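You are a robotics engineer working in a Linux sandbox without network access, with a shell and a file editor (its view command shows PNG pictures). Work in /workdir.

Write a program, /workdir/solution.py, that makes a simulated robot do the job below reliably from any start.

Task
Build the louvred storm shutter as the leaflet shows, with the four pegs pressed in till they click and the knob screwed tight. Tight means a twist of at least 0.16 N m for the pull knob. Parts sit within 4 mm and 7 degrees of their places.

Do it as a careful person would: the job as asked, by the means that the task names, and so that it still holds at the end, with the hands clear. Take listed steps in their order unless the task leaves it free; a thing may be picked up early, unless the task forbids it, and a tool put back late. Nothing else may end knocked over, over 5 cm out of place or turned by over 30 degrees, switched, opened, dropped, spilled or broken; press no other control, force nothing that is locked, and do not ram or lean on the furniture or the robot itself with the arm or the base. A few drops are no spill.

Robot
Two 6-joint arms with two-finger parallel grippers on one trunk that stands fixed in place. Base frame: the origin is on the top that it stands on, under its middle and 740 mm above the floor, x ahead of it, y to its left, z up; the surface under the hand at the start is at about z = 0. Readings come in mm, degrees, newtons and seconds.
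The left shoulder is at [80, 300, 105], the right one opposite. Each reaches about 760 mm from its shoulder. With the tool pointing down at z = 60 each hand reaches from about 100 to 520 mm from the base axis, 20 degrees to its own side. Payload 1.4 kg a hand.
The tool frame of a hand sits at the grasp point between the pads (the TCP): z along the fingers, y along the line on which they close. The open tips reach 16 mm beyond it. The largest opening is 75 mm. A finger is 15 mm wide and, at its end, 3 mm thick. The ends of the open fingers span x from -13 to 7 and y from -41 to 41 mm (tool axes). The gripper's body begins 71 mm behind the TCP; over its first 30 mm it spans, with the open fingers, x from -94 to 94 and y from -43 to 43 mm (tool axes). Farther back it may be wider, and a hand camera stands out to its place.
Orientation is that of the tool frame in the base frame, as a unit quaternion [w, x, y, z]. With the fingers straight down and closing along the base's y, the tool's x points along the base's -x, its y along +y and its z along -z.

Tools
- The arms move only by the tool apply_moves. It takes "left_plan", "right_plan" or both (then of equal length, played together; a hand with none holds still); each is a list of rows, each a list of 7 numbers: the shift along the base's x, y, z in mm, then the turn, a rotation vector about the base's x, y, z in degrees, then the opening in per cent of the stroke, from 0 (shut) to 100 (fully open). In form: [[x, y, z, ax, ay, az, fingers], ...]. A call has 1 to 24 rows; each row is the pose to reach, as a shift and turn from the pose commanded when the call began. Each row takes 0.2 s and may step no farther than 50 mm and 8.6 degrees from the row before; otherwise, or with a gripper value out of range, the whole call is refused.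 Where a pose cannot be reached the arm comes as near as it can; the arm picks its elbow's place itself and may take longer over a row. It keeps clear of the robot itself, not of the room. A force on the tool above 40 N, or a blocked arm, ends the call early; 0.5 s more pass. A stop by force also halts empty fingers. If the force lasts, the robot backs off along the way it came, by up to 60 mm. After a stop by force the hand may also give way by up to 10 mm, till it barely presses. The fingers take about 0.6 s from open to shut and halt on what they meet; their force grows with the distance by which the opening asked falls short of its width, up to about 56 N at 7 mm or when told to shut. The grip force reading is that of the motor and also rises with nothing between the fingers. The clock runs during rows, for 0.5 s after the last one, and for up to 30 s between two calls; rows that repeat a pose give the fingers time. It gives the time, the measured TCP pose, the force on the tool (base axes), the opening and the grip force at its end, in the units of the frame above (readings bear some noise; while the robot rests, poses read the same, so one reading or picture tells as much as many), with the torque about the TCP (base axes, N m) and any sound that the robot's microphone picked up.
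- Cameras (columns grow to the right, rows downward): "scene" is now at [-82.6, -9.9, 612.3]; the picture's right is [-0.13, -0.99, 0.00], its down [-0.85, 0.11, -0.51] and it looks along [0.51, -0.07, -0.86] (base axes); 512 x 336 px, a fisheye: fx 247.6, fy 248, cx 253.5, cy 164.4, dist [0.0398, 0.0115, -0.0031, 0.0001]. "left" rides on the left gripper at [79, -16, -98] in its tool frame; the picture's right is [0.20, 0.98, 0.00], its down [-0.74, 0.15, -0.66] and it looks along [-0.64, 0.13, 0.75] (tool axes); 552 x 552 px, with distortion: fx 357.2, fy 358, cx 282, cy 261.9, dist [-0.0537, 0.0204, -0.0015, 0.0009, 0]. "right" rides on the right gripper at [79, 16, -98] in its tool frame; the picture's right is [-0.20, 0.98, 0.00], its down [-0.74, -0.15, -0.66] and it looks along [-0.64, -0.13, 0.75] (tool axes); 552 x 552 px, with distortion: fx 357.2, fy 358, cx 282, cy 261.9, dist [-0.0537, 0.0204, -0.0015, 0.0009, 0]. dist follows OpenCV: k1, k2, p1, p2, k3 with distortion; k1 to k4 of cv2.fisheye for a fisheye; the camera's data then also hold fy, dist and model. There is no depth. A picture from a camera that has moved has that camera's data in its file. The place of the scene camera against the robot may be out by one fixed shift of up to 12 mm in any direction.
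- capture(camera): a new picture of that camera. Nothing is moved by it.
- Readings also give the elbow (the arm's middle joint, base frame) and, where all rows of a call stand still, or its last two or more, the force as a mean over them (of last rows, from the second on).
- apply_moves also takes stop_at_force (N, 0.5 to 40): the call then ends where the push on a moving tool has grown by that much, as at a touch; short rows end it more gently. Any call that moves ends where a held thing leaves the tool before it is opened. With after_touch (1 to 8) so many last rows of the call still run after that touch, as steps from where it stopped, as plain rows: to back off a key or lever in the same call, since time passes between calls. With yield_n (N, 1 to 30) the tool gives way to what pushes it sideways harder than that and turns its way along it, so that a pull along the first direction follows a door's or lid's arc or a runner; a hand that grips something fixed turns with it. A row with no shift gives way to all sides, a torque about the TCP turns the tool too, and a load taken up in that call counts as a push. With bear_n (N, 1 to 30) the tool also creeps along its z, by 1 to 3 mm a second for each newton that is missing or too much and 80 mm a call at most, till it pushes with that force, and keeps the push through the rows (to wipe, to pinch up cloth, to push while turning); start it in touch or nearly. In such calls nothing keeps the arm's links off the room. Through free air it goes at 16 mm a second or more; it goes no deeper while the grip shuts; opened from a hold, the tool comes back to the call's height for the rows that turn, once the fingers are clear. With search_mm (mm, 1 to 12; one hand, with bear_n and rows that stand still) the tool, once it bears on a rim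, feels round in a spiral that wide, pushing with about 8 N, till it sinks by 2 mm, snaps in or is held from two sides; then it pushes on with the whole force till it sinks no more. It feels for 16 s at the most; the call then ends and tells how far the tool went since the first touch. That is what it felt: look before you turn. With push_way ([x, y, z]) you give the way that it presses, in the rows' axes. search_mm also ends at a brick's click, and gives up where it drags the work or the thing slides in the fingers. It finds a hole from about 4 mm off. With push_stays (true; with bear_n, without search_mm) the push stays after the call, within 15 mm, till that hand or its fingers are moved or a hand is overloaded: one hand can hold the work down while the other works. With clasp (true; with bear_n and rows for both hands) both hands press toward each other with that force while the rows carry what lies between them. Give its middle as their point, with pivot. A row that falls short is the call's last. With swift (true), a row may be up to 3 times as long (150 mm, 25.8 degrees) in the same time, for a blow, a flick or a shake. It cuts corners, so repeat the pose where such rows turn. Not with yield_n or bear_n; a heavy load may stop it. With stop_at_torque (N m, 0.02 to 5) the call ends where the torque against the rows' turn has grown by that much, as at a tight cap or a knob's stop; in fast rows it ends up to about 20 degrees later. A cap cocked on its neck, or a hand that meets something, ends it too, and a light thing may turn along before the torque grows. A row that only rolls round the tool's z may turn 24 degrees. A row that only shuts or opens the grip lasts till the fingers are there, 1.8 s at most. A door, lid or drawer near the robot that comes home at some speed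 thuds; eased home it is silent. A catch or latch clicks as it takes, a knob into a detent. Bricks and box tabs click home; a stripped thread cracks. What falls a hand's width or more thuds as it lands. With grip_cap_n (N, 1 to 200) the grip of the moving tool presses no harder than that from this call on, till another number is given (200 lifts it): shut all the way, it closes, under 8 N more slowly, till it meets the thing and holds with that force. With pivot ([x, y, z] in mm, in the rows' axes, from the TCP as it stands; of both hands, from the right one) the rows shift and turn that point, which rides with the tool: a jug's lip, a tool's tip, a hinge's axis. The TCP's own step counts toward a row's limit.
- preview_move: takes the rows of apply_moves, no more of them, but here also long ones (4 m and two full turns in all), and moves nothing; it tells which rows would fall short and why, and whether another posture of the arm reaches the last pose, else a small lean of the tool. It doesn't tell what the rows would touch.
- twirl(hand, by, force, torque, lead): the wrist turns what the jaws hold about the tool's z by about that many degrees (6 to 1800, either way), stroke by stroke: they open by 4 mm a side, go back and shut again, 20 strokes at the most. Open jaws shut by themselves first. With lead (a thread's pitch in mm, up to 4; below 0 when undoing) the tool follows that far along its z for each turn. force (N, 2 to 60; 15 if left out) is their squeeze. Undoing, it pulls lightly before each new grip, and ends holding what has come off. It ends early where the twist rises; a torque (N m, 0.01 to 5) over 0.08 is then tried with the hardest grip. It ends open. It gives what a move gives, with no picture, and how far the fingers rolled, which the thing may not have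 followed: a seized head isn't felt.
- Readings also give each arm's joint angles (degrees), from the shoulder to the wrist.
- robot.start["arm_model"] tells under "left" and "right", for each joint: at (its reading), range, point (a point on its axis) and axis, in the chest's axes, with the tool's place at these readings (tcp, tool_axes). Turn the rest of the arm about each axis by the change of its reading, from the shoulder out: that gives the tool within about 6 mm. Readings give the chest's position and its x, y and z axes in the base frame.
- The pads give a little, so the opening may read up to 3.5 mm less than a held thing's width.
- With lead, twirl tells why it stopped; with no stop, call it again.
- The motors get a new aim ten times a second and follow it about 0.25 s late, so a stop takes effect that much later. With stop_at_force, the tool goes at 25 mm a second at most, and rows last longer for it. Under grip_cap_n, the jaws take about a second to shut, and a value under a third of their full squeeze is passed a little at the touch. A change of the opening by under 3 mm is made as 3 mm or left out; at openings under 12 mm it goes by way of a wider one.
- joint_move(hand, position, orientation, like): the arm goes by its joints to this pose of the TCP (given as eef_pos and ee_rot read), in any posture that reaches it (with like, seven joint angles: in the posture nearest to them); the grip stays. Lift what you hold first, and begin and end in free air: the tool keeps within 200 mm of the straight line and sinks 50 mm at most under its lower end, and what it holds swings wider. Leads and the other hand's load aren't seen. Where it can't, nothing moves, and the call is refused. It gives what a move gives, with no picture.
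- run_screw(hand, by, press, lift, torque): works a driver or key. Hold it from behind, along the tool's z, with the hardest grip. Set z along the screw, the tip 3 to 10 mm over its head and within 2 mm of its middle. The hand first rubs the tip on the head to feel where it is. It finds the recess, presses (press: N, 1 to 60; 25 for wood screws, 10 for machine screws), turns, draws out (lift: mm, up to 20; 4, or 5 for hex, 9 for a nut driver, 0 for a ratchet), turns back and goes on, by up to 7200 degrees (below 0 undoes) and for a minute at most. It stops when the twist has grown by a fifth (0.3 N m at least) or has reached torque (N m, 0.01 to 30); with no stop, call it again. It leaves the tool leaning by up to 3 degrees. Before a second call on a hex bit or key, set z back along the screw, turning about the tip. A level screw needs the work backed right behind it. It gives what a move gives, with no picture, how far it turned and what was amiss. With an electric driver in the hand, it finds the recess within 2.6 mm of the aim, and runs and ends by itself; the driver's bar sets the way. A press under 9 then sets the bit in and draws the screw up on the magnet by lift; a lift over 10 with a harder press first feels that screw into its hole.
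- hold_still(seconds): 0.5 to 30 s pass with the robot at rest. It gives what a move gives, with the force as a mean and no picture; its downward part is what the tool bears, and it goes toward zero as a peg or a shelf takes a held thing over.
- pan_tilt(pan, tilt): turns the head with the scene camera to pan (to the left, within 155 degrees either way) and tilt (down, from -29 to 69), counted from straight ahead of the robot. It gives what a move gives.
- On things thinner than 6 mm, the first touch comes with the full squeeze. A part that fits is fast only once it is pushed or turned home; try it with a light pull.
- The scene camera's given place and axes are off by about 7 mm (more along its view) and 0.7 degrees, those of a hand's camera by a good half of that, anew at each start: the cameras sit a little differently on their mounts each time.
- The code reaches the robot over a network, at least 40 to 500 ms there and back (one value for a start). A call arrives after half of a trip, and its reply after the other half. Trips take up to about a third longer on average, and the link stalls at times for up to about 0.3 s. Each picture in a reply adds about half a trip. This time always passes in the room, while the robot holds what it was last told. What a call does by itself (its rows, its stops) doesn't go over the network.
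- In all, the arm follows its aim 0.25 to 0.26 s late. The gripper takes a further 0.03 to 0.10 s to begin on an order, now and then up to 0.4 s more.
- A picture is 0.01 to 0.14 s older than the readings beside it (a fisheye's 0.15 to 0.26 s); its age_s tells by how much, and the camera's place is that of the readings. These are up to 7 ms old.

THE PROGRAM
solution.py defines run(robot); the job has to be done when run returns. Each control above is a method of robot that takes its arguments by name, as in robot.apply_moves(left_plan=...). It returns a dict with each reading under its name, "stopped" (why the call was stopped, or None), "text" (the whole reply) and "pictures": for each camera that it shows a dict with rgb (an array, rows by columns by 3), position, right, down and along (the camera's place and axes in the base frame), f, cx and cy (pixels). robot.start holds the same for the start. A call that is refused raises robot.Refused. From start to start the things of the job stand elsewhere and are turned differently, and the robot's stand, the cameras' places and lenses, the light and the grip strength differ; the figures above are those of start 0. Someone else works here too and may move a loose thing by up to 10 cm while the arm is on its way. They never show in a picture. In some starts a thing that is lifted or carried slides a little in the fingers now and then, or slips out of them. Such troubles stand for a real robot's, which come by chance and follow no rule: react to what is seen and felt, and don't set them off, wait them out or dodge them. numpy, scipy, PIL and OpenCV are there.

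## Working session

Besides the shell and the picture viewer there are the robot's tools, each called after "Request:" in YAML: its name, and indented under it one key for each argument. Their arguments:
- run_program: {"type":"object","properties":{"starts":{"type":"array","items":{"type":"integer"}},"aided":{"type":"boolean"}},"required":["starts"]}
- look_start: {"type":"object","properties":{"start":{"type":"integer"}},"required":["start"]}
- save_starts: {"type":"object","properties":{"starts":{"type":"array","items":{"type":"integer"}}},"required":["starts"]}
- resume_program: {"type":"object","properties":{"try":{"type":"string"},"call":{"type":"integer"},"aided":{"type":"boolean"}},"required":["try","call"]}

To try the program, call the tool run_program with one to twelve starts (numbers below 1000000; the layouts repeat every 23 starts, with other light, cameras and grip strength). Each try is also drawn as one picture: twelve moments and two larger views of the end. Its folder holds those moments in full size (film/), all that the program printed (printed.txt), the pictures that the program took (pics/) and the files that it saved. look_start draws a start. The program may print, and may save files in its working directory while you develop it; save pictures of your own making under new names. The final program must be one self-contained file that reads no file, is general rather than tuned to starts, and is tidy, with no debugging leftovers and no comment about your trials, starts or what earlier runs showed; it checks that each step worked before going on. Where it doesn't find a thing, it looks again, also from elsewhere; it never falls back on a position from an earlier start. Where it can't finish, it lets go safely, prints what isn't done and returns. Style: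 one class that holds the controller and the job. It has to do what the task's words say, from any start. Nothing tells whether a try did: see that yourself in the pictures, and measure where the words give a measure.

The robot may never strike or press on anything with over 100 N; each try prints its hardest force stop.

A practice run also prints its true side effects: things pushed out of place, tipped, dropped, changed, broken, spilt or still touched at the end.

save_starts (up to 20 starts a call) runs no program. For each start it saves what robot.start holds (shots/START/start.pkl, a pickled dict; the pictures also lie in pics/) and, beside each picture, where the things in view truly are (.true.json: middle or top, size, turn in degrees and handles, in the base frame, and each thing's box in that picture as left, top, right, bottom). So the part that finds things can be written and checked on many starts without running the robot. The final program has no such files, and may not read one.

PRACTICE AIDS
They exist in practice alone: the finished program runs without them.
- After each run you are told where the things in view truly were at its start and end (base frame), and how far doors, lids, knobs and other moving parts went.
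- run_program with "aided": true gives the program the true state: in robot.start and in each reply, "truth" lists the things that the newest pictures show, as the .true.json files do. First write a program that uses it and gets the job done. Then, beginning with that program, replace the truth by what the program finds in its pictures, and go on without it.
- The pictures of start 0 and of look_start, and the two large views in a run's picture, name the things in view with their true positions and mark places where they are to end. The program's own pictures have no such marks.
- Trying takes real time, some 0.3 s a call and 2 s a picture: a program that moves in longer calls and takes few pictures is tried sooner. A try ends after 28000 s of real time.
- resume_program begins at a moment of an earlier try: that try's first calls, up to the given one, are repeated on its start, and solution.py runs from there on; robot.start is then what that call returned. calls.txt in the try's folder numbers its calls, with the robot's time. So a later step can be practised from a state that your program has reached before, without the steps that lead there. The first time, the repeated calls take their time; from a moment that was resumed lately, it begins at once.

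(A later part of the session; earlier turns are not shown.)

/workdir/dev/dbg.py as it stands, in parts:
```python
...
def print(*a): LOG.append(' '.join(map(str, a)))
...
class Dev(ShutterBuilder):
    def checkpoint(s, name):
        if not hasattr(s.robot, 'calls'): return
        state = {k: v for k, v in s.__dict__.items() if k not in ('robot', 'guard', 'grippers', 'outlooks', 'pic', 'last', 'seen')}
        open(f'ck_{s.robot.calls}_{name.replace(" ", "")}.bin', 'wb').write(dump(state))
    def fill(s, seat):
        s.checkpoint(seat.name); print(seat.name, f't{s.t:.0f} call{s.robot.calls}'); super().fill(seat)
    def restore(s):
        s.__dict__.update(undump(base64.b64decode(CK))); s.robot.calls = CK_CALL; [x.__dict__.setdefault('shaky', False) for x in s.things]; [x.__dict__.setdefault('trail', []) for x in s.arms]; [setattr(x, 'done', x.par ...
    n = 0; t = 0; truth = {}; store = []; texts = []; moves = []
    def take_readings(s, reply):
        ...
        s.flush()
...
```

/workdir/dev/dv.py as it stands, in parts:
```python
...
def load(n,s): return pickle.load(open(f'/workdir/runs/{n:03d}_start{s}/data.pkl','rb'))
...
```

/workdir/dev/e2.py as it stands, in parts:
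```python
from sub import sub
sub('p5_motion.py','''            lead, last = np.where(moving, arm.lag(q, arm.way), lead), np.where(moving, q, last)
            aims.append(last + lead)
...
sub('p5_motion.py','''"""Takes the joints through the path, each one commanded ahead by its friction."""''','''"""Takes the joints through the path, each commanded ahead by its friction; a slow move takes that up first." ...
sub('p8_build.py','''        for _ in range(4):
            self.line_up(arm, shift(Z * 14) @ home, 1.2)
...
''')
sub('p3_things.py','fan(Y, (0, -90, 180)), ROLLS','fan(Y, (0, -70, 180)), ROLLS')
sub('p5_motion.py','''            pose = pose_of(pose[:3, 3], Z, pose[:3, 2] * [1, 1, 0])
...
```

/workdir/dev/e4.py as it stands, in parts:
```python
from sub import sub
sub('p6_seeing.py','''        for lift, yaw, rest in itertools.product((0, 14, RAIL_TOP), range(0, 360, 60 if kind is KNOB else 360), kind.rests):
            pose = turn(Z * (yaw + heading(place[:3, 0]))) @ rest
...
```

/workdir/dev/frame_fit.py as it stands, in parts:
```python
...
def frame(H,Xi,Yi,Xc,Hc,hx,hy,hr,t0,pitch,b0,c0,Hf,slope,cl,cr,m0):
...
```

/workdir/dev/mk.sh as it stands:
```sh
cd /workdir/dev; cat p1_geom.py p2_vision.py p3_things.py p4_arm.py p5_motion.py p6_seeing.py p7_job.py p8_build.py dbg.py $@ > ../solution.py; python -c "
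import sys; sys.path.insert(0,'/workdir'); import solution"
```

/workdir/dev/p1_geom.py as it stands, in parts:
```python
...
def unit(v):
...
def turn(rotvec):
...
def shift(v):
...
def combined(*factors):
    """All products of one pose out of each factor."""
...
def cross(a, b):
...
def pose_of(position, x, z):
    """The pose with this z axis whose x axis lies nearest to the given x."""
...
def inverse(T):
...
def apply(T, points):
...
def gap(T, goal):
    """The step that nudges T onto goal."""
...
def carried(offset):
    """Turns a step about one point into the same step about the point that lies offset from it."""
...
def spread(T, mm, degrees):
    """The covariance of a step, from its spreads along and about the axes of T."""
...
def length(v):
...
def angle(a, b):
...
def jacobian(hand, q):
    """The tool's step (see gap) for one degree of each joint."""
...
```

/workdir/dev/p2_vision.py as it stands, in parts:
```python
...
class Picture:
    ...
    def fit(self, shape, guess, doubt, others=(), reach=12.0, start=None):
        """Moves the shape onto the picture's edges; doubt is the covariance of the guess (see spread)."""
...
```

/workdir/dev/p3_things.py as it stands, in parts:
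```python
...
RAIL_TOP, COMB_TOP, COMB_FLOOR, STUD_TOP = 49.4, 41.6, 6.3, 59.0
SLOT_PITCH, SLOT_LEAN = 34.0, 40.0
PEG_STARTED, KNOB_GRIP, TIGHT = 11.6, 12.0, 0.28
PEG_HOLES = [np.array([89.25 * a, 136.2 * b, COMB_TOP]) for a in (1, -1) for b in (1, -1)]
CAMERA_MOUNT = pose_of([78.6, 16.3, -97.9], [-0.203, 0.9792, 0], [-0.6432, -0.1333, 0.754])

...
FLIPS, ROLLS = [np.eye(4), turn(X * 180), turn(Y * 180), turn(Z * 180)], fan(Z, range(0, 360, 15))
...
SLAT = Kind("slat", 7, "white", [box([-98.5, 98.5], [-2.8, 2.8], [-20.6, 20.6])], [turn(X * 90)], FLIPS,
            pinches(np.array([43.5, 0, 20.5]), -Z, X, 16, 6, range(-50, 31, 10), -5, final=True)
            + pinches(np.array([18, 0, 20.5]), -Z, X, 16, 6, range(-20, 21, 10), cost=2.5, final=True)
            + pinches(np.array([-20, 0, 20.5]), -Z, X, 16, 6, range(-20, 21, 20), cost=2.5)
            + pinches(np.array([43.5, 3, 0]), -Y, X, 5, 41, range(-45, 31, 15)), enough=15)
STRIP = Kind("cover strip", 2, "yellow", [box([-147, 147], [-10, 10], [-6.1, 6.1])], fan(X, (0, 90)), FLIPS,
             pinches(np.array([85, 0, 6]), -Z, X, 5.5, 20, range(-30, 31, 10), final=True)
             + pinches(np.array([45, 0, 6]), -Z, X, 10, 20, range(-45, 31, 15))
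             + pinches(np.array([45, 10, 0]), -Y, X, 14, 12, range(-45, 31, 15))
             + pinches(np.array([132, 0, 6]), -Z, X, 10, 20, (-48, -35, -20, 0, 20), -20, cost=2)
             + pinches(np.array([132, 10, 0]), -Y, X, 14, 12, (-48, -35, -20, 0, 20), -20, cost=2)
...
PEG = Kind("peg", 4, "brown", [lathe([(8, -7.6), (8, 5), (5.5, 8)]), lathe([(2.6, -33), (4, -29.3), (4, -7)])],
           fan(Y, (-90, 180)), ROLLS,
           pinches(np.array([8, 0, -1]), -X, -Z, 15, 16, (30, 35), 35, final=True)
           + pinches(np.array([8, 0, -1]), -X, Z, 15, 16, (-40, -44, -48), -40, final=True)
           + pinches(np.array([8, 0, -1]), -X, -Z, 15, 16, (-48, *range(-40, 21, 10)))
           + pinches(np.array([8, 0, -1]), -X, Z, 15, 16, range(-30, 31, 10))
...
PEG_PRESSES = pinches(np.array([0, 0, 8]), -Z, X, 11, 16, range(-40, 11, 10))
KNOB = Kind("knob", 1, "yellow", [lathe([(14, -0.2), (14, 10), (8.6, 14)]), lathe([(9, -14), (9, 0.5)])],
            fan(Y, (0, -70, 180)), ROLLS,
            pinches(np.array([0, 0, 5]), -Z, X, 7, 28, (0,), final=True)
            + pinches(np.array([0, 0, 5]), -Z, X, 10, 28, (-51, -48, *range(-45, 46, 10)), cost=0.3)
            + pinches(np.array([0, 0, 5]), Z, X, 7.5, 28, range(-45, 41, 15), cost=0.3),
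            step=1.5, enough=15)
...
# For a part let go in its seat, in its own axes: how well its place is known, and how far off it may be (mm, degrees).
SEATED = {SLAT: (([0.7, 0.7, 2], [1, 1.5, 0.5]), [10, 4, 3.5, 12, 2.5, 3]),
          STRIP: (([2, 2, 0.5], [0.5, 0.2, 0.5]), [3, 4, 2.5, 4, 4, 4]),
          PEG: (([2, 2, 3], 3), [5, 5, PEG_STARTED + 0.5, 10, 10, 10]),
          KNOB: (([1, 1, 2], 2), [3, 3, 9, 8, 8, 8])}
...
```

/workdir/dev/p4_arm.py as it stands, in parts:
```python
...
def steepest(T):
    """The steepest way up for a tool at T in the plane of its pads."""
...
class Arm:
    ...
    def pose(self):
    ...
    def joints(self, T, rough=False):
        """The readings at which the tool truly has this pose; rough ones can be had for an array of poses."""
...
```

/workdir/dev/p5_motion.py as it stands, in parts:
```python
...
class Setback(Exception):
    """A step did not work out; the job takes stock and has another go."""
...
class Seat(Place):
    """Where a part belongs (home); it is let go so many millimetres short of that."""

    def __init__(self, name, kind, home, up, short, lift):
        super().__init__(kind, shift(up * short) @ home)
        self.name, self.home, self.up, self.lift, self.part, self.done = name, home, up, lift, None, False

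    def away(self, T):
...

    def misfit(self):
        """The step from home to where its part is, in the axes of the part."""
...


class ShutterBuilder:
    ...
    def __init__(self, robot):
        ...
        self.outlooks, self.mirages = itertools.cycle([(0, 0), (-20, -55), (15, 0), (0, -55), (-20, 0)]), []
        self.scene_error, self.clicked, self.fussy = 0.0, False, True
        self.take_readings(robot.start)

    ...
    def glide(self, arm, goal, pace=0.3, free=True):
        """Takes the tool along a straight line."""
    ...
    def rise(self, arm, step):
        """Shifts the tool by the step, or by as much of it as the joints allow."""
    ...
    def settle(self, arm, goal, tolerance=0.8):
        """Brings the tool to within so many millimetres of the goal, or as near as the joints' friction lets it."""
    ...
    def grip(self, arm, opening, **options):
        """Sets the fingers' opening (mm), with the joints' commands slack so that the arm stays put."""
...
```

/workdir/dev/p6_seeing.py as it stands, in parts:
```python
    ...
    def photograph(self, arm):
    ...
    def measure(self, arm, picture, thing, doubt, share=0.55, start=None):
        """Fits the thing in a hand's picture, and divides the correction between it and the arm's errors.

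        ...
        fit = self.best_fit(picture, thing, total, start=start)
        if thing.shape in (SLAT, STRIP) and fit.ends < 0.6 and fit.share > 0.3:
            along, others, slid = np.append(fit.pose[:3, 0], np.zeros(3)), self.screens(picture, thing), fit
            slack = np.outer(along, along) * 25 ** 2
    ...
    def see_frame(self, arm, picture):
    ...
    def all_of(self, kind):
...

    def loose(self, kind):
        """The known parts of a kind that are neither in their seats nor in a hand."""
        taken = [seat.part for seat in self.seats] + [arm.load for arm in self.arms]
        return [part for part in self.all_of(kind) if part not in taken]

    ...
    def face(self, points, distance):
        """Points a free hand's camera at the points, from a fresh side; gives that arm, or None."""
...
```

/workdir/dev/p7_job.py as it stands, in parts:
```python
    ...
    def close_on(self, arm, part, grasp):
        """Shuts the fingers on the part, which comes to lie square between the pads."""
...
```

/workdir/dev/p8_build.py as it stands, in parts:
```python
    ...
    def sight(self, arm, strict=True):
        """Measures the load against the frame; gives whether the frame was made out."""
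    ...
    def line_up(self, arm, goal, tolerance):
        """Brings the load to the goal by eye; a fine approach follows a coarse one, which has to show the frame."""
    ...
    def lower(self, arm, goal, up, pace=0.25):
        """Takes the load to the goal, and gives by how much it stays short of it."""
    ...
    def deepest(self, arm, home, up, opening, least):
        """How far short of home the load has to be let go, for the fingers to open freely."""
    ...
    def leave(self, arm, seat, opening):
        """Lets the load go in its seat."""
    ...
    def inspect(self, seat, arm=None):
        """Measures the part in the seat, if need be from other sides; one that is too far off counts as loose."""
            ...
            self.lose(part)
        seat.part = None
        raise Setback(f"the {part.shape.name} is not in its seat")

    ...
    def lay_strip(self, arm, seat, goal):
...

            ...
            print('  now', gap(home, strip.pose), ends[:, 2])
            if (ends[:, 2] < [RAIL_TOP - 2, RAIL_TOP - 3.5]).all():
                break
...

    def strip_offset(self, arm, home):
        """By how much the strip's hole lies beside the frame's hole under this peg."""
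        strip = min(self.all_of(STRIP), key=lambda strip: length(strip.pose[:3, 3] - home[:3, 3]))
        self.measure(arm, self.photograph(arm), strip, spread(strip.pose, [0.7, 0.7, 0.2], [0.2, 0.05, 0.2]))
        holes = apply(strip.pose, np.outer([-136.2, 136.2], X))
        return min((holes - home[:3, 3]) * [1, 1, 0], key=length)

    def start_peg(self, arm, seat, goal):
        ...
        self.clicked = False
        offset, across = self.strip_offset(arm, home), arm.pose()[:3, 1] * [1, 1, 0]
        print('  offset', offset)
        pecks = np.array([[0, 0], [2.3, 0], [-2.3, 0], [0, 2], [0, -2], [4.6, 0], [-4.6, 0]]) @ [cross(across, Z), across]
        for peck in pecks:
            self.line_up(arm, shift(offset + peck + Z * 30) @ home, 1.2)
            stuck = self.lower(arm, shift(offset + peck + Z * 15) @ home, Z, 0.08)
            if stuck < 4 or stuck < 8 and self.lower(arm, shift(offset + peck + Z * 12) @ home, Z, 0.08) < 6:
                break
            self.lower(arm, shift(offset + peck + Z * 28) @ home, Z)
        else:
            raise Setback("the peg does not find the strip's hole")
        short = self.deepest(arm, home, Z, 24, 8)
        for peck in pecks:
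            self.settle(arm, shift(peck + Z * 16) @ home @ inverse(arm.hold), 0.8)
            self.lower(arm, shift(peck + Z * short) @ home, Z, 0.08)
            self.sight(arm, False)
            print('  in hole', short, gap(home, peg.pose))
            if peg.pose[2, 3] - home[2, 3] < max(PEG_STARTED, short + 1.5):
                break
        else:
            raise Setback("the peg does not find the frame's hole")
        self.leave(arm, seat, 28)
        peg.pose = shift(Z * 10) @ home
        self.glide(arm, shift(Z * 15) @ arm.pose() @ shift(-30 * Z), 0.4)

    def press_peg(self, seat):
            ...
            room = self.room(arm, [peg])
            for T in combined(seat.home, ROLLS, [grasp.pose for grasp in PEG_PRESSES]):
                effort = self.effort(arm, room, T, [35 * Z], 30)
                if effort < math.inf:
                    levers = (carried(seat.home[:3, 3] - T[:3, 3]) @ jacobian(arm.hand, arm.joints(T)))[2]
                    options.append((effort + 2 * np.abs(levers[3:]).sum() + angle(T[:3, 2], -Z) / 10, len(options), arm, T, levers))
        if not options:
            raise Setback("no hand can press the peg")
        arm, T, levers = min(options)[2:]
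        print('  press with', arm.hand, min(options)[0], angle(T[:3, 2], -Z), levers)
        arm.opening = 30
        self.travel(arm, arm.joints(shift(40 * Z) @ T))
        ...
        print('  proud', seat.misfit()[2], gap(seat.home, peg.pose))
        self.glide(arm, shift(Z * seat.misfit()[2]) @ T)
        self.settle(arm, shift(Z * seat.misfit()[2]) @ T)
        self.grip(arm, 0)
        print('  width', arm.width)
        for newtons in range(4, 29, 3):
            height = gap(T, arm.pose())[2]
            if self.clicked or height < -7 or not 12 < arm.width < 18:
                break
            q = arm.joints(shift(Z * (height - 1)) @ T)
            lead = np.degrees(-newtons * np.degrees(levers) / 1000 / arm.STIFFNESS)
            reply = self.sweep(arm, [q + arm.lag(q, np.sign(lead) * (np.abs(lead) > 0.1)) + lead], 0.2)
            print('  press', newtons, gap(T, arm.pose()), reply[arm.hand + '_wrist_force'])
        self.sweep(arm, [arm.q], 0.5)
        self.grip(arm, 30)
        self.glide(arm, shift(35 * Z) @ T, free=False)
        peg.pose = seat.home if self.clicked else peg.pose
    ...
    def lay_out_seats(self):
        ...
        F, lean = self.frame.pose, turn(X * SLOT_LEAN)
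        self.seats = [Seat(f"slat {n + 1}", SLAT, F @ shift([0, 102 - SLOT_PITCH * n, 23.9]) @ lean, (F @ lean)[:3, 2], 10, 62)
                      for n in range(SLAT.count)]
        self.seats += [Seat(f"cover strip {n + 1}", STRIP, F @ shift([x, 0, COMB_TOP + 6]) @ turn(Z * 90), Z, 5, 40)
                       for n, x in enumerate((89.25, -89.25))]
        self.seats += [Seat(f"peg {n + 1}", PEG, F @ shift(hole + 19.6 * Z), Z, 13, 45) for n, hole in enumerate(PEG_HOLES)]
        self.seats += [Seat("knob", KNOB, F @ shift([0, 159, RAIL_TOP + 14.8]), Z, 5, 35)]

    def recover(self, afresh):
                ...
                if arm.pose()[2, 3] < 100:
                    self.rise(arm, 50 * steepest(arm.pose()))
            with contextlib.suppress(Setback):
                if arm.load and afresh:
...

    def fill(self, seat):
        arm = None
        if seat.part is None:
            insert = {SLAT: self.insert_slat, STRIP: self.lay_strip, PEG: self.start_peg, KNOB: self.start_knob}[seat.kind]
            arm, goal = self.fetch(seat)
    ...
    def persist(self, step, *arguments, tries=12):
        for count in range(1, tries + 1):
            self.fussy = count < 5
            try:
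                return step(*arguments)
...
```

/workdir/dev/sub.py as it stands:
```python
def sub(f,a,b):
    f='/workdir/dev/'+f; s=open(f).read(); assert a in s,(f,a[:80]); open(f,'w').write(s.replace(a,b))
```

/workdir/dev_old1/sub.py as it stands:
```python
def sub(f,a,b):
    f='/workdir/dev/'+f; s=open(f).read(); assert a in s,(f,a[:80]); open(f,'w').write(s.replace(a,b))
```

```bash
cd /workdir/dev; cat > e.py <<'E'
from sub import sub
sub('p6_seeing.py', """        if thing.shape in (SLAT, STRIP) and fit.ends < 0.6 and fit.share > 0.3:
""", """        if thing.shape in (SLAT, STRIP) and thing not in self.seated() and fit.ends < 0.6 and fit.share > 0.3:
""")
sub('p6_seeing.py', """    def loose(self, kind):
        \"\"\"The known parts of a kind that are neither in their seats nor in a hand.\"\"\"
        taken = [seat.part for seat in self.seats] + [arm.load for arm in self.arms]
""", """    def seated(self):
        return [seat.part for seat in self.seats]

    def loose(self, kind):
        \"\"\"The known parts of a kind that are neither in their seats nor in a hand.\"\"\"
        taken = self.seated() + [arm.load for arm in self.arms]
""")
sub('p3_things.py', "[10, 4, 3.5, 12, 2.5, 3]", "[25, 4, 3.5, 12, 2.5, 3]")
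sub('p3_things.py', "[5, 5, PEG_STARTED + 0.5, 10, 10, 10]", "[6, 6, 16, 10, 10, 10]")
sub('p3_things.py', "PEG_STARTED, KNOB_GRIP, TIGHT = 11.6, 12.0, 0.28", "PEG_STARTED, KNOB_GRIP, TIGHT = 11.8, 12.0, 0.28")
sub('p3_things.py', """CAMERA_MOUNT = pose_of(""", """PECKS = np.array([[0, 0], [2.3, 0], [-2.3, 0], [0, 2], [0, -2], [4.6, 0], [-4.6, 0]])
CAMERA_MOUNT = pose_of(""")
sub('p5_motion.py', """    \"\"\"Where a part belongs (home); it is let go so many millimetres short of that.\"\"\"

    def __init__(self, name, kind, home, up, short, lift):
        super().__init__(kind, shift(up * short) @ home)
        self.name, self.home, self.up, self.lift, self.part, self.done = name, home, up, lift, None, False
""", """    \"\"\"Where a part belongs (home), over the seats beneath it; it is let go so many millimetres short of that.\"\"\"

    def __init__(self, name, kind, home, up, short, lift, beneath=()):
        super().__init__(kind, shift(up * short) @ home)
        self.name, self.home, self.up, self.lift, self.beneath = name, home, up, lift, beneath
        self.part, self.done = None, False
""")
sub('p5_motion.py', "self.scene_error, self.clicked, self.fussy = 0.0, False, True", "self.scene_error, self.clicked, self.attempt, self.fussy = 0.0, False, 1, True")
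sub('p8_build.py', """        seat.part = None
        raise Setback(f"the {part.shape.name} is not in its seat")""", """        seat.part, seat.done = None, False
        raise Setback(f"the {part.shape.name} is not in its seat")""")
sub('p8_build.py', "if (ends[:, 2] < [RAIL_TOP - 2, RAIL_TOP - 3.5]).all():", "if ends[:, 2].max() < RAIL_TOP - 2.3:")
sub('p8_build.py', """    def strip_offset(self, arm, home):
        \"\"\"By how much the strip's hole lies beside the frame's hole under this peg.\"\"\"
        strip = min(self.all_of(STRIP), key=lambda strip: length(strip.pose[:3, 3] - home[:3, 3]))
        self.measure(arm, self.photograph(arm), strip, spread(strip.pose, [0.7, 0.7, 0.2], [0.2, 0.05, 0.2]))
        holes = apply(strip.pose, np.outer([-136.2, 136.2], X))
        return min((holes - home[:3, 3]) * [1, 1, 0], key=length)
""", """    def strip_offset(self, arm, seat):
        \"\"\"By how much the strip's hole lies beside the frame's hole at a peg's seat.\"\"\"
        strip = seat.beneath[0].part
        doubt = spread(strip.pose, [0.7, 0.7, 0.2], [0.2, 0.05, 0.2]) * self.attempt
        self.measure(arm, self.photograph(arm), strip, doubt)
        holes = apply(strip.pose, np.outer([-136.2, 136.2], X))
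        return min((holes - seat.home[:3, 3]) * [1, 1, 0], key=length)

    def pecks(self, arm):
        \"\"\"Level shifts at which to try for a hole; most lie along the camera's view, where it judges worst.\"\"\"
        across = arm.pose()[:3, 1] * [1, 1, 0]
        return PECKS @ [cross(across, Z), across]

    def find_hole(self, arm, home, short):
        \"\"\"With the peg through the strip, feels for the frame's hole; if in doubt, it ends where that should be.\"\"\"
        for peck in [*self.pecks(arm), 0 * Z]:
            self.settle(arm, shift(peck + Z * 16) @ home @ inverse(arm.hold), 0.8)
            self.lower(arm, shift(peck + Z * short) @ home, Z, 0.08)
            self.sight(arm, False)
            print('  in hole', short, gap(home, arm.load.pose))
            if arm.load.pose[2, 3] - home[2, 3] < max(PEG_STARTED, short + 1.5):
                return
""")
sub('p8_build.py', """        offset, across = self.strip_offset(arm, home), arm.pose()[:3, 1] * [1, 1, 0]
        print('  offset', offset)
        pecks = np.array([[0, 0], [2.3, 0], [-2.3, 0], [0, 2], [0, -2], [4.6, 0], [-4.6, 0]]) @ [cross(across, Z), across]
        for peck in pecks:
            self.line_up(arm, shift(offset + peck + Z * 30) @ home, 1.2)
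            stuck = self.lower(arm, shift(offset + peck + Z * 15) @ home, Z, 0.08)
            if stuck < 4 or stuck < 8 and self.lower(arm, shift(offset + peck + Z * 12) @ home, Z, 0.08) < 6:
                break
            self.lower(arm, shift(offset + peck + Z * 28) @ home, Z)
        else:
            raise Setback("the peg does not find the strip's hole")
        short = self.deepest(arm, home, Z, 24, 8)
        for peck in pecks:
            self.settle(arm, shift(peck + Z * 16) @ home @ inverse(arm.hold), 0.8)
            self.lower(arm, shift(peck + Z * short) @ home, Z, 0.08)
            self.sight(arm, False)
            print('  in hole', short, gap(home, peg.pose))
            if peg.pose[2, 3] - home[2, 3] < max(PEG_STARTED, short + 1.5):
                break
        else:
            raise Setback("the peg does not find the frame's hole")
        self.leave(arm, seat, 28)
        peg.pose = shift(Z * 10) @ home
""", """        offset = self.strip_offset(arm, seat)
        print('  offset', offset)
        for peck in offset + self.pecks(arm):
            self.line_up(arm, shift(peck + Z * 30) @ home, 1.2)
            stuck = self.lower(arm, shift(peck + Z * 15) @ home, Z, 0.08)
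            if stuck < 4 or stuck < 8 and self.lower(arm, shift(peck + Z * 12) @ home, Z, 0.08) < 6:
                break
            self.lower(arm, shift(peck + Z * 28) @ home, Z)
        else:
            raise Setback("the peg does not find the strip's hole")
        self.find_hole(arm, home, self.deepest(arm, home, Z, 24, 8))
        self.leave(arm, seat, 28)
        peg.pose = shift(Z * 10) @ home
""")
E
python e.py; sed -n 1,35p p4_arm.py; sed -n '/^class Arm/,/^class Room/p' p4_arm.py; python t47.py 039 | cut -c1-170 | grep -n '^69\|^70\|^80'
```

```text
# ---------------------------------------------------------------- what is known of an arm and of the room

FINGER_BALLS = np.array(
    [[x, r, z, r] for x, z, r in (
        (5.3, 13.6, 1.4), (1.2, 13.6, 1.4), (-3.4, 13.6, 1.4), (4.6, 7, 2.1), (-2, 7, 2.1), (-9, 7, 1.8), (4, 0, 2.7),
        (-6, 0, 2.5), (-15, 0, 2), (3.3, -9, 3.5), (-10, -9, 3.1), (-22.5, -9, 2.8), (1.2, -20, 5.5), (-14, -20, 4.5),
        (-31, -21, 4), (-1.5, -32, 8), (-22, -32, 6), (-44, -35, 5.5), (-4.5, -46, 11), (-28, -46, 9), (-57, -45, 7),
        (-6, -58, 13), (-35, -58, 11), (-71, -54, 9))] + [[-89, y, -57, 5] for y in (7, 18)])
BODY_BALLS = np.array([[x, y, -87, 17] for x in (-16, -47, -78) for y in (-28, 0, 28)]
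                      + [[-44, 0, z, 38] for z in (-118, -145, -172)]
                      + [[15, 4, -117, 11], [48, 10, -112, 11], [86, 17, -107, 19]], float)
TOOL_BALLS = 2 * len(FINGER_BALLS) + len(BODY_BALLS)
LINK_BALLS = [(4, 3, 0.5, 36), (4, 3, 1, 38), (3, 2, 0.2, 34), (3, 2, 0.4, 34), (3, 2, 0.6, 36), (3, 2, 0.8, 42),
              (3, 2, 1, 50), (2, 1, 0.25, 42), (2, 1, 0.5, 40), (2, 1, 0.75, 40), (2, 1, 1, 48)]


def gravity_torques(hand, q):
    """The torque (N m) that the arm's weight puts on each joint."""
    T, points, axes = arm_chain(hand, q)
    centres = np.vstack([(points[1:4] + points[2:5]) / 2, points[4], apply(T, [0, 0, -110])])
    weights = np.triu(np.ones((6, 5)), -1) * [1.2, 1.0, 0.45, 0.4, 0.9] * -9.81e-3
    moments = weights @ centres - weights.sum(1)[:, None] * points
    return (cross(moments, Z) * axes).sum(1)


def tool_balls(hand, width, T):
    """Balls (x, y, z, radius) that fill the gripper at the pose T."""
    finger = FINGER_BALLS + [0, width / 2, 0, 0]
    balls = np.vstack([finger, finger * [1, -1, 1, 1], BODY_BALLS * [1, -SIDE[hand], 1, 1]])
    balls[:, :3] = apply(T, balls[:, :3])
    return balls


class Arm:
    """An arm's readings, command and load, with running estimates of its friction and of its errors.

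    The errors are the state of a Kalman filter, six numbers each: joint offsets, a share of them that
    changes with posture, the joints' give under gravity, the step of the base and the step of the tool.
    """
    SPREADS = np.array([[1.5] * 6, [0.12] * 6, [0.01, 0.08, 0.08, 0.25, 0.3, 0.1], [10, 10, 5, 1, 1, 1],
                        [1, 1, 1, 0.3, 0.3, 0.3]])
    FRICTION = np.array([0.46, 0.45, 1.0, 1.45, 1.25, 1.0])
    SAG = np.array([0, -0.17, -0.17, 0, 0, 0])
    STIFFNESS = np.array([80.0, 80.0, 80.0, 10.0, 10.0, 10.0])
    BACKLASH = np.array([0.18, 0.06, 0.04, 0.06, 0.08, 0.06])

    def __init__(self, hand):
        self.hand, self.mount = hand, nominal_mount(hand)
        self.errors, self.doubt = np.zeros((5, 6)), np.diag(self.SPREADS.ravel() ** 2)
        self.errors[2, 3:5] = 0.55
        self.base = self.tool = np.eye(4)
        self.q = self.aim = self.load = self.hold = self.grasp = None
        self.way, self.extra_lag = np.zeros(6), np.zeros((2, 6))
        self.width = self.opening = 75.0
        self.aim_known, self.barred, self.views, self.trail = False, [], [], []

    def read(self, q, width):
        moved = np.abs(q - (q if self.q is None else self.q)).sum()
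        if moved > 0.3:
            keep = np.ones((5, 6))
            keep[1] = 0.8 * math.exp(-moved / 60)
            self.errors *= keep
            self.doubt *= np.outer(keep, keep)
            self.doubt += np.diag(((1 - keep ** 2) * self.SPREADS ** 2).ravel())
        self.q, self.width = q, width
        self.carry()

    def carry(self):
        if self.load:
            self.load.pose = self.pose() @ self.hold

    def bend(self, q):
        offset, drift, give = self.errors[:3]
        return offset + drift + give * gravity_torques(self.hand, q + offset) - self.BACKLASH * self.way

    def pose(self):
        return self.base @ forward(self.hand, self.q + self.bend(self.q)) @ self.tool

    def joints(self, T, rough=False):
        """The readings at which the tool truly has this pose; rough ones can be had for an array of poses."""
        q = joints_for(self.hand, inverse(self.base) @ T @ inverse(self.tool))
        return q - (self.errors[0] if rough or np.isnan(q).any() else self.bend(q - self.errors[0]))

    def slopes(self, point):
        """The step, about this point, that the tool makes for one unit of each error."""
        T = self.pose()
        J = jacobian(self.hand, self.q + self.errors[0])
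        return carried(point - T[:3, 3]) @ np.hstack([
            J, J, J * gravity_torques(self.hand, self.q), carried(T[:3, 3] - arm_base(self.hand)),
            np.kron(np.eye(2), T[:3, :3])])

    def correct(self, change):
        self.errors += change.reshape(5, 6)
        self.base = nudged(shift(arm_base(self.hand)), self.errors[3]) @ shift(-arm_base(self.hand))
        self.tool = nudged(np.eye(4), self.errors[4])
        self.carry()

    def lag(self, q, way):
        """By how much each joint's command has to lead it when it turns that way."""
        friction = self.FRICTION + [0, 0.115 * abs(gravity_torques(self.hand, q)[1]), 0, 0, 0, 0]
        return self.SAG + way * (friction + np.where(way > 0, *self.extra_lag))

    def learn_lag(self, goal, moving):
        short = np.clip((goal - self.q) * self.way, -0.4, 0.4) * moving
        self.extra_lag += 0.55 * short * np.array([self.way > 0, self.way < 0])
        self.extra_lag = np.clip(self.extra_lag, -0.6 * self.FRICTION, 0.9 * self.FRICTION)

    def balls(self, q, width, load=None):
        """Balls (x, y, z, radius) that fill the gripper, the arm and, last, the load (shape, pose in hand)."""
        T, points, _ = arm_chain(self.hand, q + self.errors[0] + self.errors[1])
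        balls = [tool_balls(self.hand, width, T @ self.tool),
                 [[*(points[a] + (points[b] - points[a]) * f), r] for a, b, f, r in LINK_BALLS]]
        if load:
            outline = apply(T @ self.tool @ load[1], load[0].points[::1 + len(load[0].points) // 30])
            balls.append(np.column_stack([outline, np.zeros(len(outline))]))
        balls = np.vstack(balls)
        balls[:, :3] = apply(self.base, balls[:, :3])
        return balls

    def cargo(self):
        return self.load and (self.load.shape, self.hold)


class Room:
```

```bash
cd /workdir/dev; cat > e.py <<'E'
from sub import sub
sub('p8_build.py', """            for T in combined(seat.home, ROLLS, [grasp.pose for grasp in PEG_PRESSES]):
                effort = self.effort(arm, room, T, [35 * Z], 30)
                if effort < math.inf:
                    levers = (carried(seat.home[:3, 3] - T[:3, 3]) @ jacobian(arm.hand, arm.joints(T)))[2]
                    options.append((effort + 2 * np.abs(levers[3:]).sum() + angle(T[:3, 2], -Z) / 10, len(options), arm, T, levers))
        if not options:
            raise Setback("no hand can press the peg")
        arm, T, levers = min(options)[2:]
        print('  press with', arm.hand, min(options)[0], angle(T[:3, 2], -Z), levers)
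""", """            for roll, grasp in itertools.product(ROLLS, PEG_PRESSES):
                T = seat.home @ roll @ grasp.pose
                effort = self.effort(arm, room, T, [35 * Z], 30)
                if effort < math.inf:
                    levers = (carried(seat.home[:3, 3] - T[:3, 3]) @ jacobian(arm.hand, arm.joints(T)))[2]
                    effort += 2 * np.abs(levers[3:]).sum() + angle(T[:3, 2], -Z) / 10
                    options.append((effort, arm, grasp, T, levers))
        if not options:
            raise Setback("no hand can press the peg")
        _, arm, grasp, T, levers = min(options, key=lambda option: option[0])
        print('  press with', arm.hand, _, angle(T[:3, 2], -Z), levers)
""")
sub('p8_build.py', """        self.glide(arm, shift(Z * seat.misfit()[2]) @ T)
        self.settle(arm, shift(Z * seat.misfit()[2]) @ T)
        self.grip(arm, 0)
        print('  width', arm.width)
        for newtons in range(4, 29, 3):
            height = gap(T, arm.pose())[2]
            if self.clicked or height < -7 or not 12 < arm.width < 18:
                break
""", """        proud = seat.misfit()[2]
        self.glide(arm, shift(Z * proud) @ T)
        self.settle(arm, shift(Z * proud) @ T)
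        self.close_on(arm, peg, grasp)
        print('  width', arm.width)
        if proud > PEG_STARTED:
            seat.part, home = None, pose_of(seat.home[:3, 3], peg.pose[:3, 0], Z)
            self.find_hole(arm, home, 8)
            seat.part, T = peg, home @ inverse(arm.hold)
        arm.load = None
        for newtons in range(4, 29, 3):
            height, clicked = gap(T, arm.pose())[2], self.clicked
""")
sub('p8_build.py', """            print('  press', newtons, gap(T, arm.pose()), reply[arm.hand + '_wrist_force'])
""", """            print('  press', newtons, gap(T, arm.pose()), reply[arm.hand + '_wrist_force'])
            if clicked or gap(T, arm.pose())[2] < -7:
                break
""")
sub('p8_build.py', """        self.seats += [Seat(f"cover strip {n + 1}", STRIP, F @ shift([x, 0, COMB_TOP + 6]) @ turn(Z * 90), Z, 5, 40)
                       for n, x in enumerate((89.25, -89.25))]
        self.seats += [Seat(f"peg {n + 1}", PEG, F @ shift(hole + 19.6 * Z), Z, 13, 45) for n, hole in enumerate(PEG_HOLES)]
        self.seats += [Seat("knob", KNOB, F @ shift([0, 159, RAIL_TOP + 14.8]), Z, 5, 35)]
""", """        strips = [Seat(f"cover strip {n + 1}", STRIP, F @ shift([x, 0, COMB_TOP + 6]) @ turn(Z * 90), Z, 5, 40, slats)
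                  for n, x in enumerate((89.25, -89.25))]
        pegs = [Seat(f"peg {n + 1}", PEG, F @ shift(hole + 19.6 * Z), Z, 13, 45, [strips[n // 2]])
                for n, hole in enumerate(PEG_HOLES)]
        self.seats = [*slats, *strips, *pegs, Seat("knob", KNOB, F @ shift([0, 159, RAIL_TOP + 14.8]), Z, 5, 35)]
""")
sub('p8_build.py', """        self.seats = [Seat(f"slat {n + 1}", SLAT, F @ shift([0, 102 - SLOT_PITCH * n, 23.9]) @ lean, (F @ lean)[:3, 2], 10, 62)
                      for n in range(SLAT.count)]
""", """        slats = [Seat(f"slat {n + 1}", SLAT, F @ shift([0, 102 - SLOT_PITCH * n, 23.9]) @ lean, (F @ lean)[:3, 2], 10, 62)
                 for n in range(SLAT.count)]
""")
sub('p8_build.py', """                    self.rise(arm, 50 * steepest(arm.pose()))
""", """                    self.rise(arm, 50 * (steepest(arm.pose()) if seat_kind is SLAT else Z))
""") if 0 else None
sub('p8_build.py', """                    self.rise(arm, 50 * steepest(arm.pose()))
""", """                    self.rise(arm, 50 * (Z if arm.load and arm.load.shape.round else steepest(arm.pose())))
""")
sub('p8_build.py', """    def fill(self, seat):
        arm = None
        if seat.part is None:
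""", """    def look_again(self, seat):
        \"\"\"After setbacks: takes a part that lies in the seat after all as seated, and checks the seats beneath.\"\"\"
        for part in self.loose(seat.kind):
            if seat.part is None and length(part.pose[:3, 3] - seat.home[:3, 3]) < 20:
                seat.part = part
                with contextlib.suppress(Setback):
                    self.inspect(seat)
        for below in seat.beneath:
            if not any(above.part for above in self.seats if below in above.beneath):
                self.fill(below)

    def fill(self, seat):
        arm, idle = None, not any(arm.load for arm in self.arms)
        if idle and self.attempt > 3:
            self.look_again(seat)
        for below in seat.beneath:
            if not below.done:
                self.fill(below)
        if seat.part is None:
""")
sub('p8_build.py', "            self.fussy = count < 5\n", "            self.attempt, self.fussy = count, count < 5\n")
E
python e.py; python t47.py 039 | cut -c1-200 | head -60
```

```text
039:69 1 R1 ok [-1.0, -0.0] [9.4, 7.6, 2.7] [11.8, 12.9, 13.9, 14.4, 11.9, 13.4, 14.1] []
039:69 1 R1 ok [-1.7, 0.2] [10.0, 10.2, 0.2] [10.3] [1.2, -0.1, 10.3]
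039:69 2 R2 NO [-1.7, 0.2] [8.6, 8.7, 10.7, 8.9, 0.1] [8.5] [-0.7, -0.5, 7.9]
039:69 3 R3 ok [1.8, 0.1] [-0.2] [9.2] [-0.4, -0.2, 9.7]
039:69 4 R2 NO [2.6, 0.1] [10.3, 9.7, 9.8, 10.0, 9.5, 9.6, 8.9] [] []
039:69 4 R2 NO [2.6, 0.1] [9.6, 9.3, 9.4, 8.9, 9.0, 9.2, 9.7] [] []
039:69 4 R2 NO [2.6, 0.1] [9.2, 9.1, 9.3, -0.2] [9.9] [0.4, 0.3, 9.0]
039:70 1 R2 ok [-3.7, -16.5] [9.2, 9.2, 9.4, 9.1, 9.4, 9.5, 9.1] [] []
039:70 1 R2 ok [-2.9, -16.5] [9.5, 10.2, 9.6, 9.7, 9.9, 9.6, 8.9] [] []
039:70 1 R2 ok [-2.5, -0.3] [9.4, 9.2, -0.7] [12.2, 12.4, 10.1] [1.1, -1.4, 11.2]
039:70 2 R0 ok [-2.4, -0.3] [10.2, 3.2] [11.7, 12.1, 13.8, 10.2] [0.8, 0.9, 9.3]
039:70 3 L1 ok [2.8, 0.8] [3.5] [10.4] [-0.7, -1.4, 12.3]
039:70 4 R1 ok [0.9, 0.8] [1.3] [12.2, 14.5, 11.5] [1.6, 0.8, 10.8]
039:72 1 R1 ok [-1.8, -0.9] [0.9] [13.7, 13.7, 12.2, 10.2] [1.0, 1.2, 9.7]
039:72 2 R2 ok [-2.5, 0.5] [0.4] [9.1] [0.2, 0.4, 10.0]
039:72 3 R0 ok [2.7, 0.6] [10.5, 10.1, 0.4] [10.8] [0.8, 0.3, 10.5]
039:72 4 R1 ok [2.0, 0.7] [1.2] [14.3, 14.6, 12.4, 13.1, 10.6] [0.6, -1.1, 10.4]
039:75 1 L1 ok [0.0, 0.8] [2.2] [11.1] [0.1, -1.8, 10.7]
039:75 2 R2 ok [-0.8, 0.7] [2.6] [11.3] [0.8, -0.2, 8.7]
039:75 3 L2 ok [-0.0, 0.5] [-0.4] [10.2] [-0.2, -1.1, 9.4]
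039:75 4 R0 ok [1.2, 0.6] [0.4] [10.9] [1.0, -0.6, 11.2]
039:76 1 R1 ok [0.3, -0.1] [1.5] [11.4] [2.4, 0.2, 11.1]
039:76 2 R2 ok [-2.9, 0.1] [1.8] [10.0] [1.5, 2.4, 10.9]
039:76 3 R3 NO [1.1, 0.1] [1.4] [10.3] [-0.0, 0.3, 8.8]
039:76 4 R2 ok [3.1, 0.1] [7.9, 1.9] [8.8] [-0.2, -1.8, 8.2]
039:79 1 L2 ok [-1.6, -0.9] [0.3] [10.1] [-0.1, -1.0, 9.9]
039:79 2 R0 ok [-2.1, -1.0] [2.5] [11.9, 12.6, 12.3, 12.6, 12.8, 12.9, 14.7] []
039:79 2 R0 ok [-2.6, -0.9] [10.3, 9.3, 4.8] [9.9] [1.0, 0.8, 10.8]
039:79 3 L1 ok [0.3, -1.1] [2.9] [11.8, 12.2, 13.9, 13.4, 12.2, 14.5, 12.2] []
039:79 3 L4 NO [0.3, -1.1] [-1.3] [12.8, 13.5, 13.4, 13.2, 13.1, 13.7, 13.5] []
039:79 3 L4 NO [0.3, -1.1] [-1.4] [13.1, 13.5, 13.2, 12.8, 13.1, 13.1, 13.4] []
039:79 3 L4 NO [0.3, -1.1] [0.1] [13.2, 12.6, 13.8, 13.0, 13.0, 13.3, 12.6] []
039:79 3 L4 NO [0.3, -1.1] [0.3] [14.3, 14.1, 13.2, 14.3, 13.7, 13.3, 13.2] []
039:79 3 L4 NO [0.3, -1.1] [-0.1] [12.9, 13.7, 13.7, 13.3, 13.5, 13.0, 12.9] []
039:79 3 L4 NO [0.3, -1.1] [0.2] [11.9, 12.7, 12.6, 13.3, 12.5, 12.5, 12.3] []
039:79 3 L4 NO [0.3, -1.1] [0.1] [14.1, 14.3, 13.9, 14.5, 14.6, 14.2, 14.1] []
039:79 3 L4 NO [0.3, -1.1] [0.1] [14.9, 13.2, 14.4, 14.8, 15.2, 13.9, 13.6] []
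039:79 3 L4 NO [0.3, -1.1] [0.7] [14.6, 14.6, 14.0, 14.4, 14.7, 14.2, 15.1] []
039:80 1 R3 ok [-2.8, -0.1] [-0.4] [9.3] [0.3, -0.6, 10.3]
039:80 2 R0 ok [-3.6, 0.2] [10.3, 1.2] [12.8, 12.2, 14.0, 10.5] [0.7, 0.7, 10.9]
039:80 3 L1 ok [3.6, 0.8] [7.6] [11.3] [1.3, -0.7, 11.0]
039:80 4 R1 ok [2.7, 0.8] [-0.2] [12.5, 13.8, 14.6, 14.7, 14.4, 13.0, 14.0] []
039:80 4 R1 ok [2.3, 1.1] [-0.3] [11.1] []
039:81 1 R1 ok [1.3, -0.9] [1.4] [11.2] [1.6, 1.1, 10.9]
039:81 2 R2 NO [0.8, -0.9] [8.2, 6.4] [10.6] [-2.4, -2.1, 10.5]
039:81 3 R1 ok [2.7, -0.6] [1.4] [11.3] [0.5, 0.8, 10.6]
039:81 4 R2 NO [2.3, -0.6] [1.6] [9.5] [0.2, 0.4, 9.1]
039:83 1 R2 ok [-2.9, -1.0] [0.7] [10.6] [-1.3, 0.2, 8.2]
039:83 2 R0 ok [-2.4, 0.2] [2.3] [9.9] [-0.2, -0.1, 9.9]
039:83 3 R4 ok [0.5, -0.9] [-0.2] [10.2] [0.7, -0.5, 10.5]
039:83 4 R2 ok [3.8, -0.9] [-1.9] [8.5] [0.7, -0.2, 10.9]
```

```bash
cd /workdir/dev; cat > e.py <<'E'
from sub import sub
sub('p8_build.py', """        \"\"\"By how much the strip's hole lies beside the frame's hole at a peg's seat.\"\"\"
        strip = seat.beneath[0].part
        doubt = spread(strip.pose, [0.7, 0.7, 0.2], [0.2, 0.05, 0.2]) * self.attempt
        self.measure(arm, self.photograph(arm), strip, doubt)
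        holes""", """        \"\"\"Measures by how much the strip's hole lies beside the frame's hole at a peg's seat.\"\"\"
        strip, picture = seat.beneath[0].part, self.photograph(arm)
        self.see_frame(arm, picture)
        loose = self.attempt if arm.load else 4
        self.measure(arm, picture, strip, spread(strip.pose, [0.7, 0.7, 0.2], [0.2, 0.05, 0.2]) * loose)
        holes""")
sub('p8_build.py', "for peck in [*self.pecks(arm), 0 * Z]:", "for peck in [*self.pecks(arm)[:7], 0 * Z]:")
sub('p3_things.py', "PECKS = np.array([[0, 0], [2.3, 0], [-2.3, 0], [0, 2], [0, -2], [4.6, 0], [-4.6, 0]])",
"""PECKS = np.array([[0, 0], [2.3, 0], [-2.3, 0], [0, 2], [0, -2], [4.6, 0], [-4.6, 0],
                  [2.7, 2.7], [-2.7, 2.7], [-2.7, -2.7], [2.7, -2.7]])""")
sub('p8_build.py', """        if seat.part is None:
            insert =""", """        if seat.part is None:
            if idle and seat.kind is PEG:
                print('  offset before', self.strip_offset(self.face(seat.home[None, :3, 3], 200) or self.arms[0], seat))
            insert =""")
E
python e.py; sed -n '/def look_again/,/def persist/p' p8_build.py; cat ck.py x11.py
```

```text
    def look_again(self, seat):
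        """After setbacks: takes a part that lies in the seat after all as seated, and checks the seats beneath."""
        for part in self.loose(seat.kind):
            if seat.part is None and length(part.pose[:3, 3] - seat.home[:3, 3]) < 20:
                seat.part = part
                with contextlib.suppress(Setback):
                    self.inspect(seat)
        for below in seat.beneath:
            if not any(above.part for above in self.seats if below in above.beneath):
                self.fill(below)

    def fill(self, seat):
        arm, idle = None, not any(arm.load for arm in self.arms)
        if idle and self.attempt > 3:
            self.look_again(seat)
        for below in seat.beneath:
            if not below.done:
                self.fill(below)
        if seat.part is None:
            if idle and seat.kind is PEG:
                print('  offset before', self.strip_offset(self.face(seat.home[None, :3, 3], 200) or self.arms[0], seat))
            insert = {SLAT: self.insert_slat, STRIP: self.lay_strip, PEG: self.start_peg, KNOB: self.start_knob}[seat.kind]
            arm, goal = self.fetch(seat)
            insert(arm, seat, goal)
        self.inspect(seat, arm)
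        if seat.kind is PEG:
            self.press_peg(seat)
        if seat.kind is KNOB:
            self.screw_knob(seat)
        seat.done = True

    def persist(self, step, *arguments, tries=12):
import sys,glob,base64
# ck.py RUN seatname -> ck_.py
f=sorted(glob.glob(f'/workdir/runs/*{sys.argv[1]}*/ck_*_{sys.argv[2]}.bin'),key=lambda f:int(f.split('ck_')[1].split('_')[0]))[int(sys.argv[3]) if len(sys.argv)>3 else 0]
n=int(f.split('ck_')[1].split('_')[0]); open('/workdir/dev/ck_.py','w').write(f'CK = {base64.b64encode(open(f,"rb").read())!r}\nCK_CALL = {n}\n'); print(f.split('/')[3],'call',n)
class Dev(Dev):
    def build(s):
        if not CK: s.prepare()
        for seat in s.seats[7:]:
            if seat.name == 'peg 1' and not s.all_of(REST): s.survey()
            if not seat.done: s.persist(s.fill, seat, tries=2)
```

```bash
cd /workdir/dev; cat > e.py <<'E'
from sub import sub
sub('dbg.py', "    n = 0; t = 0; truth", """        for n, x in enumerate(s.seats):
            if not hasattr(x, 'beneath'): x.beneath = s.seats[:7] if x.kind is STRIP else [s.seats[7 + (n - 9) // 2]] if x.kind is PEG else ()
    n = 0; t = 0; truth""")
E
python e.py; cat > x18.py <<'E'
class Dev(Dev):
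    # leave the peg beside the frame's hole, to try the search from above
    def find_hole(s, arm, home, short):
        if arm.grasp in PEG_PRESSES: return super().find_hole(arm, home, short)
        inward = unit((s.frame.pose[:3, 3] - home[:3, 3]) * [1, 0, 0])
        s.settle(arm, shift(3.8 * inward + Z * 16) @ home @ inverse(arm.hold), 0.8)
        s.lower(arm, shift(3.8 * inward + Z * 13) @ home, Z, 0.08)
    def build(s):
        for seat in s.seats[7:13]:
            if not seat.done: s.persist(s.fill, seat, tries=3)
E
python ck.py 039_start79 peg3; sh mk.sh ck_.py x18.py
```

```text
039_start79 call 791
```

Request:
resume_program:
  try: "039_start79"
  call: 791

```text
start 79: the program ran to its end; ended at 1646 s after 411 calls; force stops 0; side effects: none; picture: runs/040_start79/film.png
truly, at the start (base frame, mm): louvre slat middle [270.0, 699.0, 29.0], turned -100.0 degrees; louvre slat middle [264.0, 668.0, 29.0], turned -100.0 degrees; louvre slat middle [259.0, 638.0, 29.0], turned -100.0 degrees; louvre slat middle [254.0, 607.0, 29.0], turned -100.0 degrees; louvre slat middle [249.0, 577.0, 29.0], turned -100.0 degrees; louvre slat middle [244.0, 546.0, 29.0], turned -100.0 degrees; louvre slat middle [238.0, 516.0, 29.0], turned -100.0 degrees; cover strip middle [124.0, 20.0, 6.0], turned 85.0 degrees; cover strip middle [462.0, -118.0, 14.0], turned -81.0 degrees; shutter peg middle [293.0, -225.0, 8.0], turned 139.0 degrees; shutter peg middle [175.0, -244.0, 8.0], turned -105.0 degrees; shutter peg middle [200.0, -25.0, 8.0], turned -167.0 degrees; shutter peg middle [474.0, 116.0, 8.0], turned -156.0 degrees; pull knob middle [655.0, -6.0, 14.0], turned 124.0 degrees; shutter frame middle [313.0, 240.0, 30.0],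 turned -90.0 degrees; peg block middle [293.0, -145.0, 11.0], turned -90.0 degrees
truly, at the end (base frame, mm): louvre slat middle [314.0, 138.0, 23.0], turned -90.0 degrees; louvre slat middle [312.0, 172.0, 23.0], turned -90.0 degrees; louvre slat middle [314.0, 206.0, 23.0], turned -90.0 degrees; louvre slat middle [312.0, 240.0, 23.0], turned -90.0 degrees; louvre slat middle [313.0, 274.0, 23.0], turned -90.0 degrees; louvre slat middle [313.0, 308.0, 23.0], turned -90.0 degrees; louvre slat middle [313.0, 342.0, 23.0], turned -90.0 degrees; cover strip middle [402.0, 241.0, 48.0], turned 90.0 degrees; cover strip middle [224.0, 240.0, 48.0], turned -90.0 degrees; shutter peg middle [402.0, 104.0, 48.0], turned -120.0 degrees; shutter peg middle [224.0, 105.0, 48.0], turned -154.0 degrees; pull knob middle [655.0, -6.0, 14.0], turned 124.0 degrees; shutter frame middle [313.0, 240.0, 30.0], turned -90.0 degrees; bead rest middle [338.0, -35.0, 7.0], turned -90.0 degrees; peg block middle [293.0, -145.0, 11.0], turned -90.0 degrees
peg 3 t1323 call791
peg 4 t1488 call1030
END t 1645.5
```

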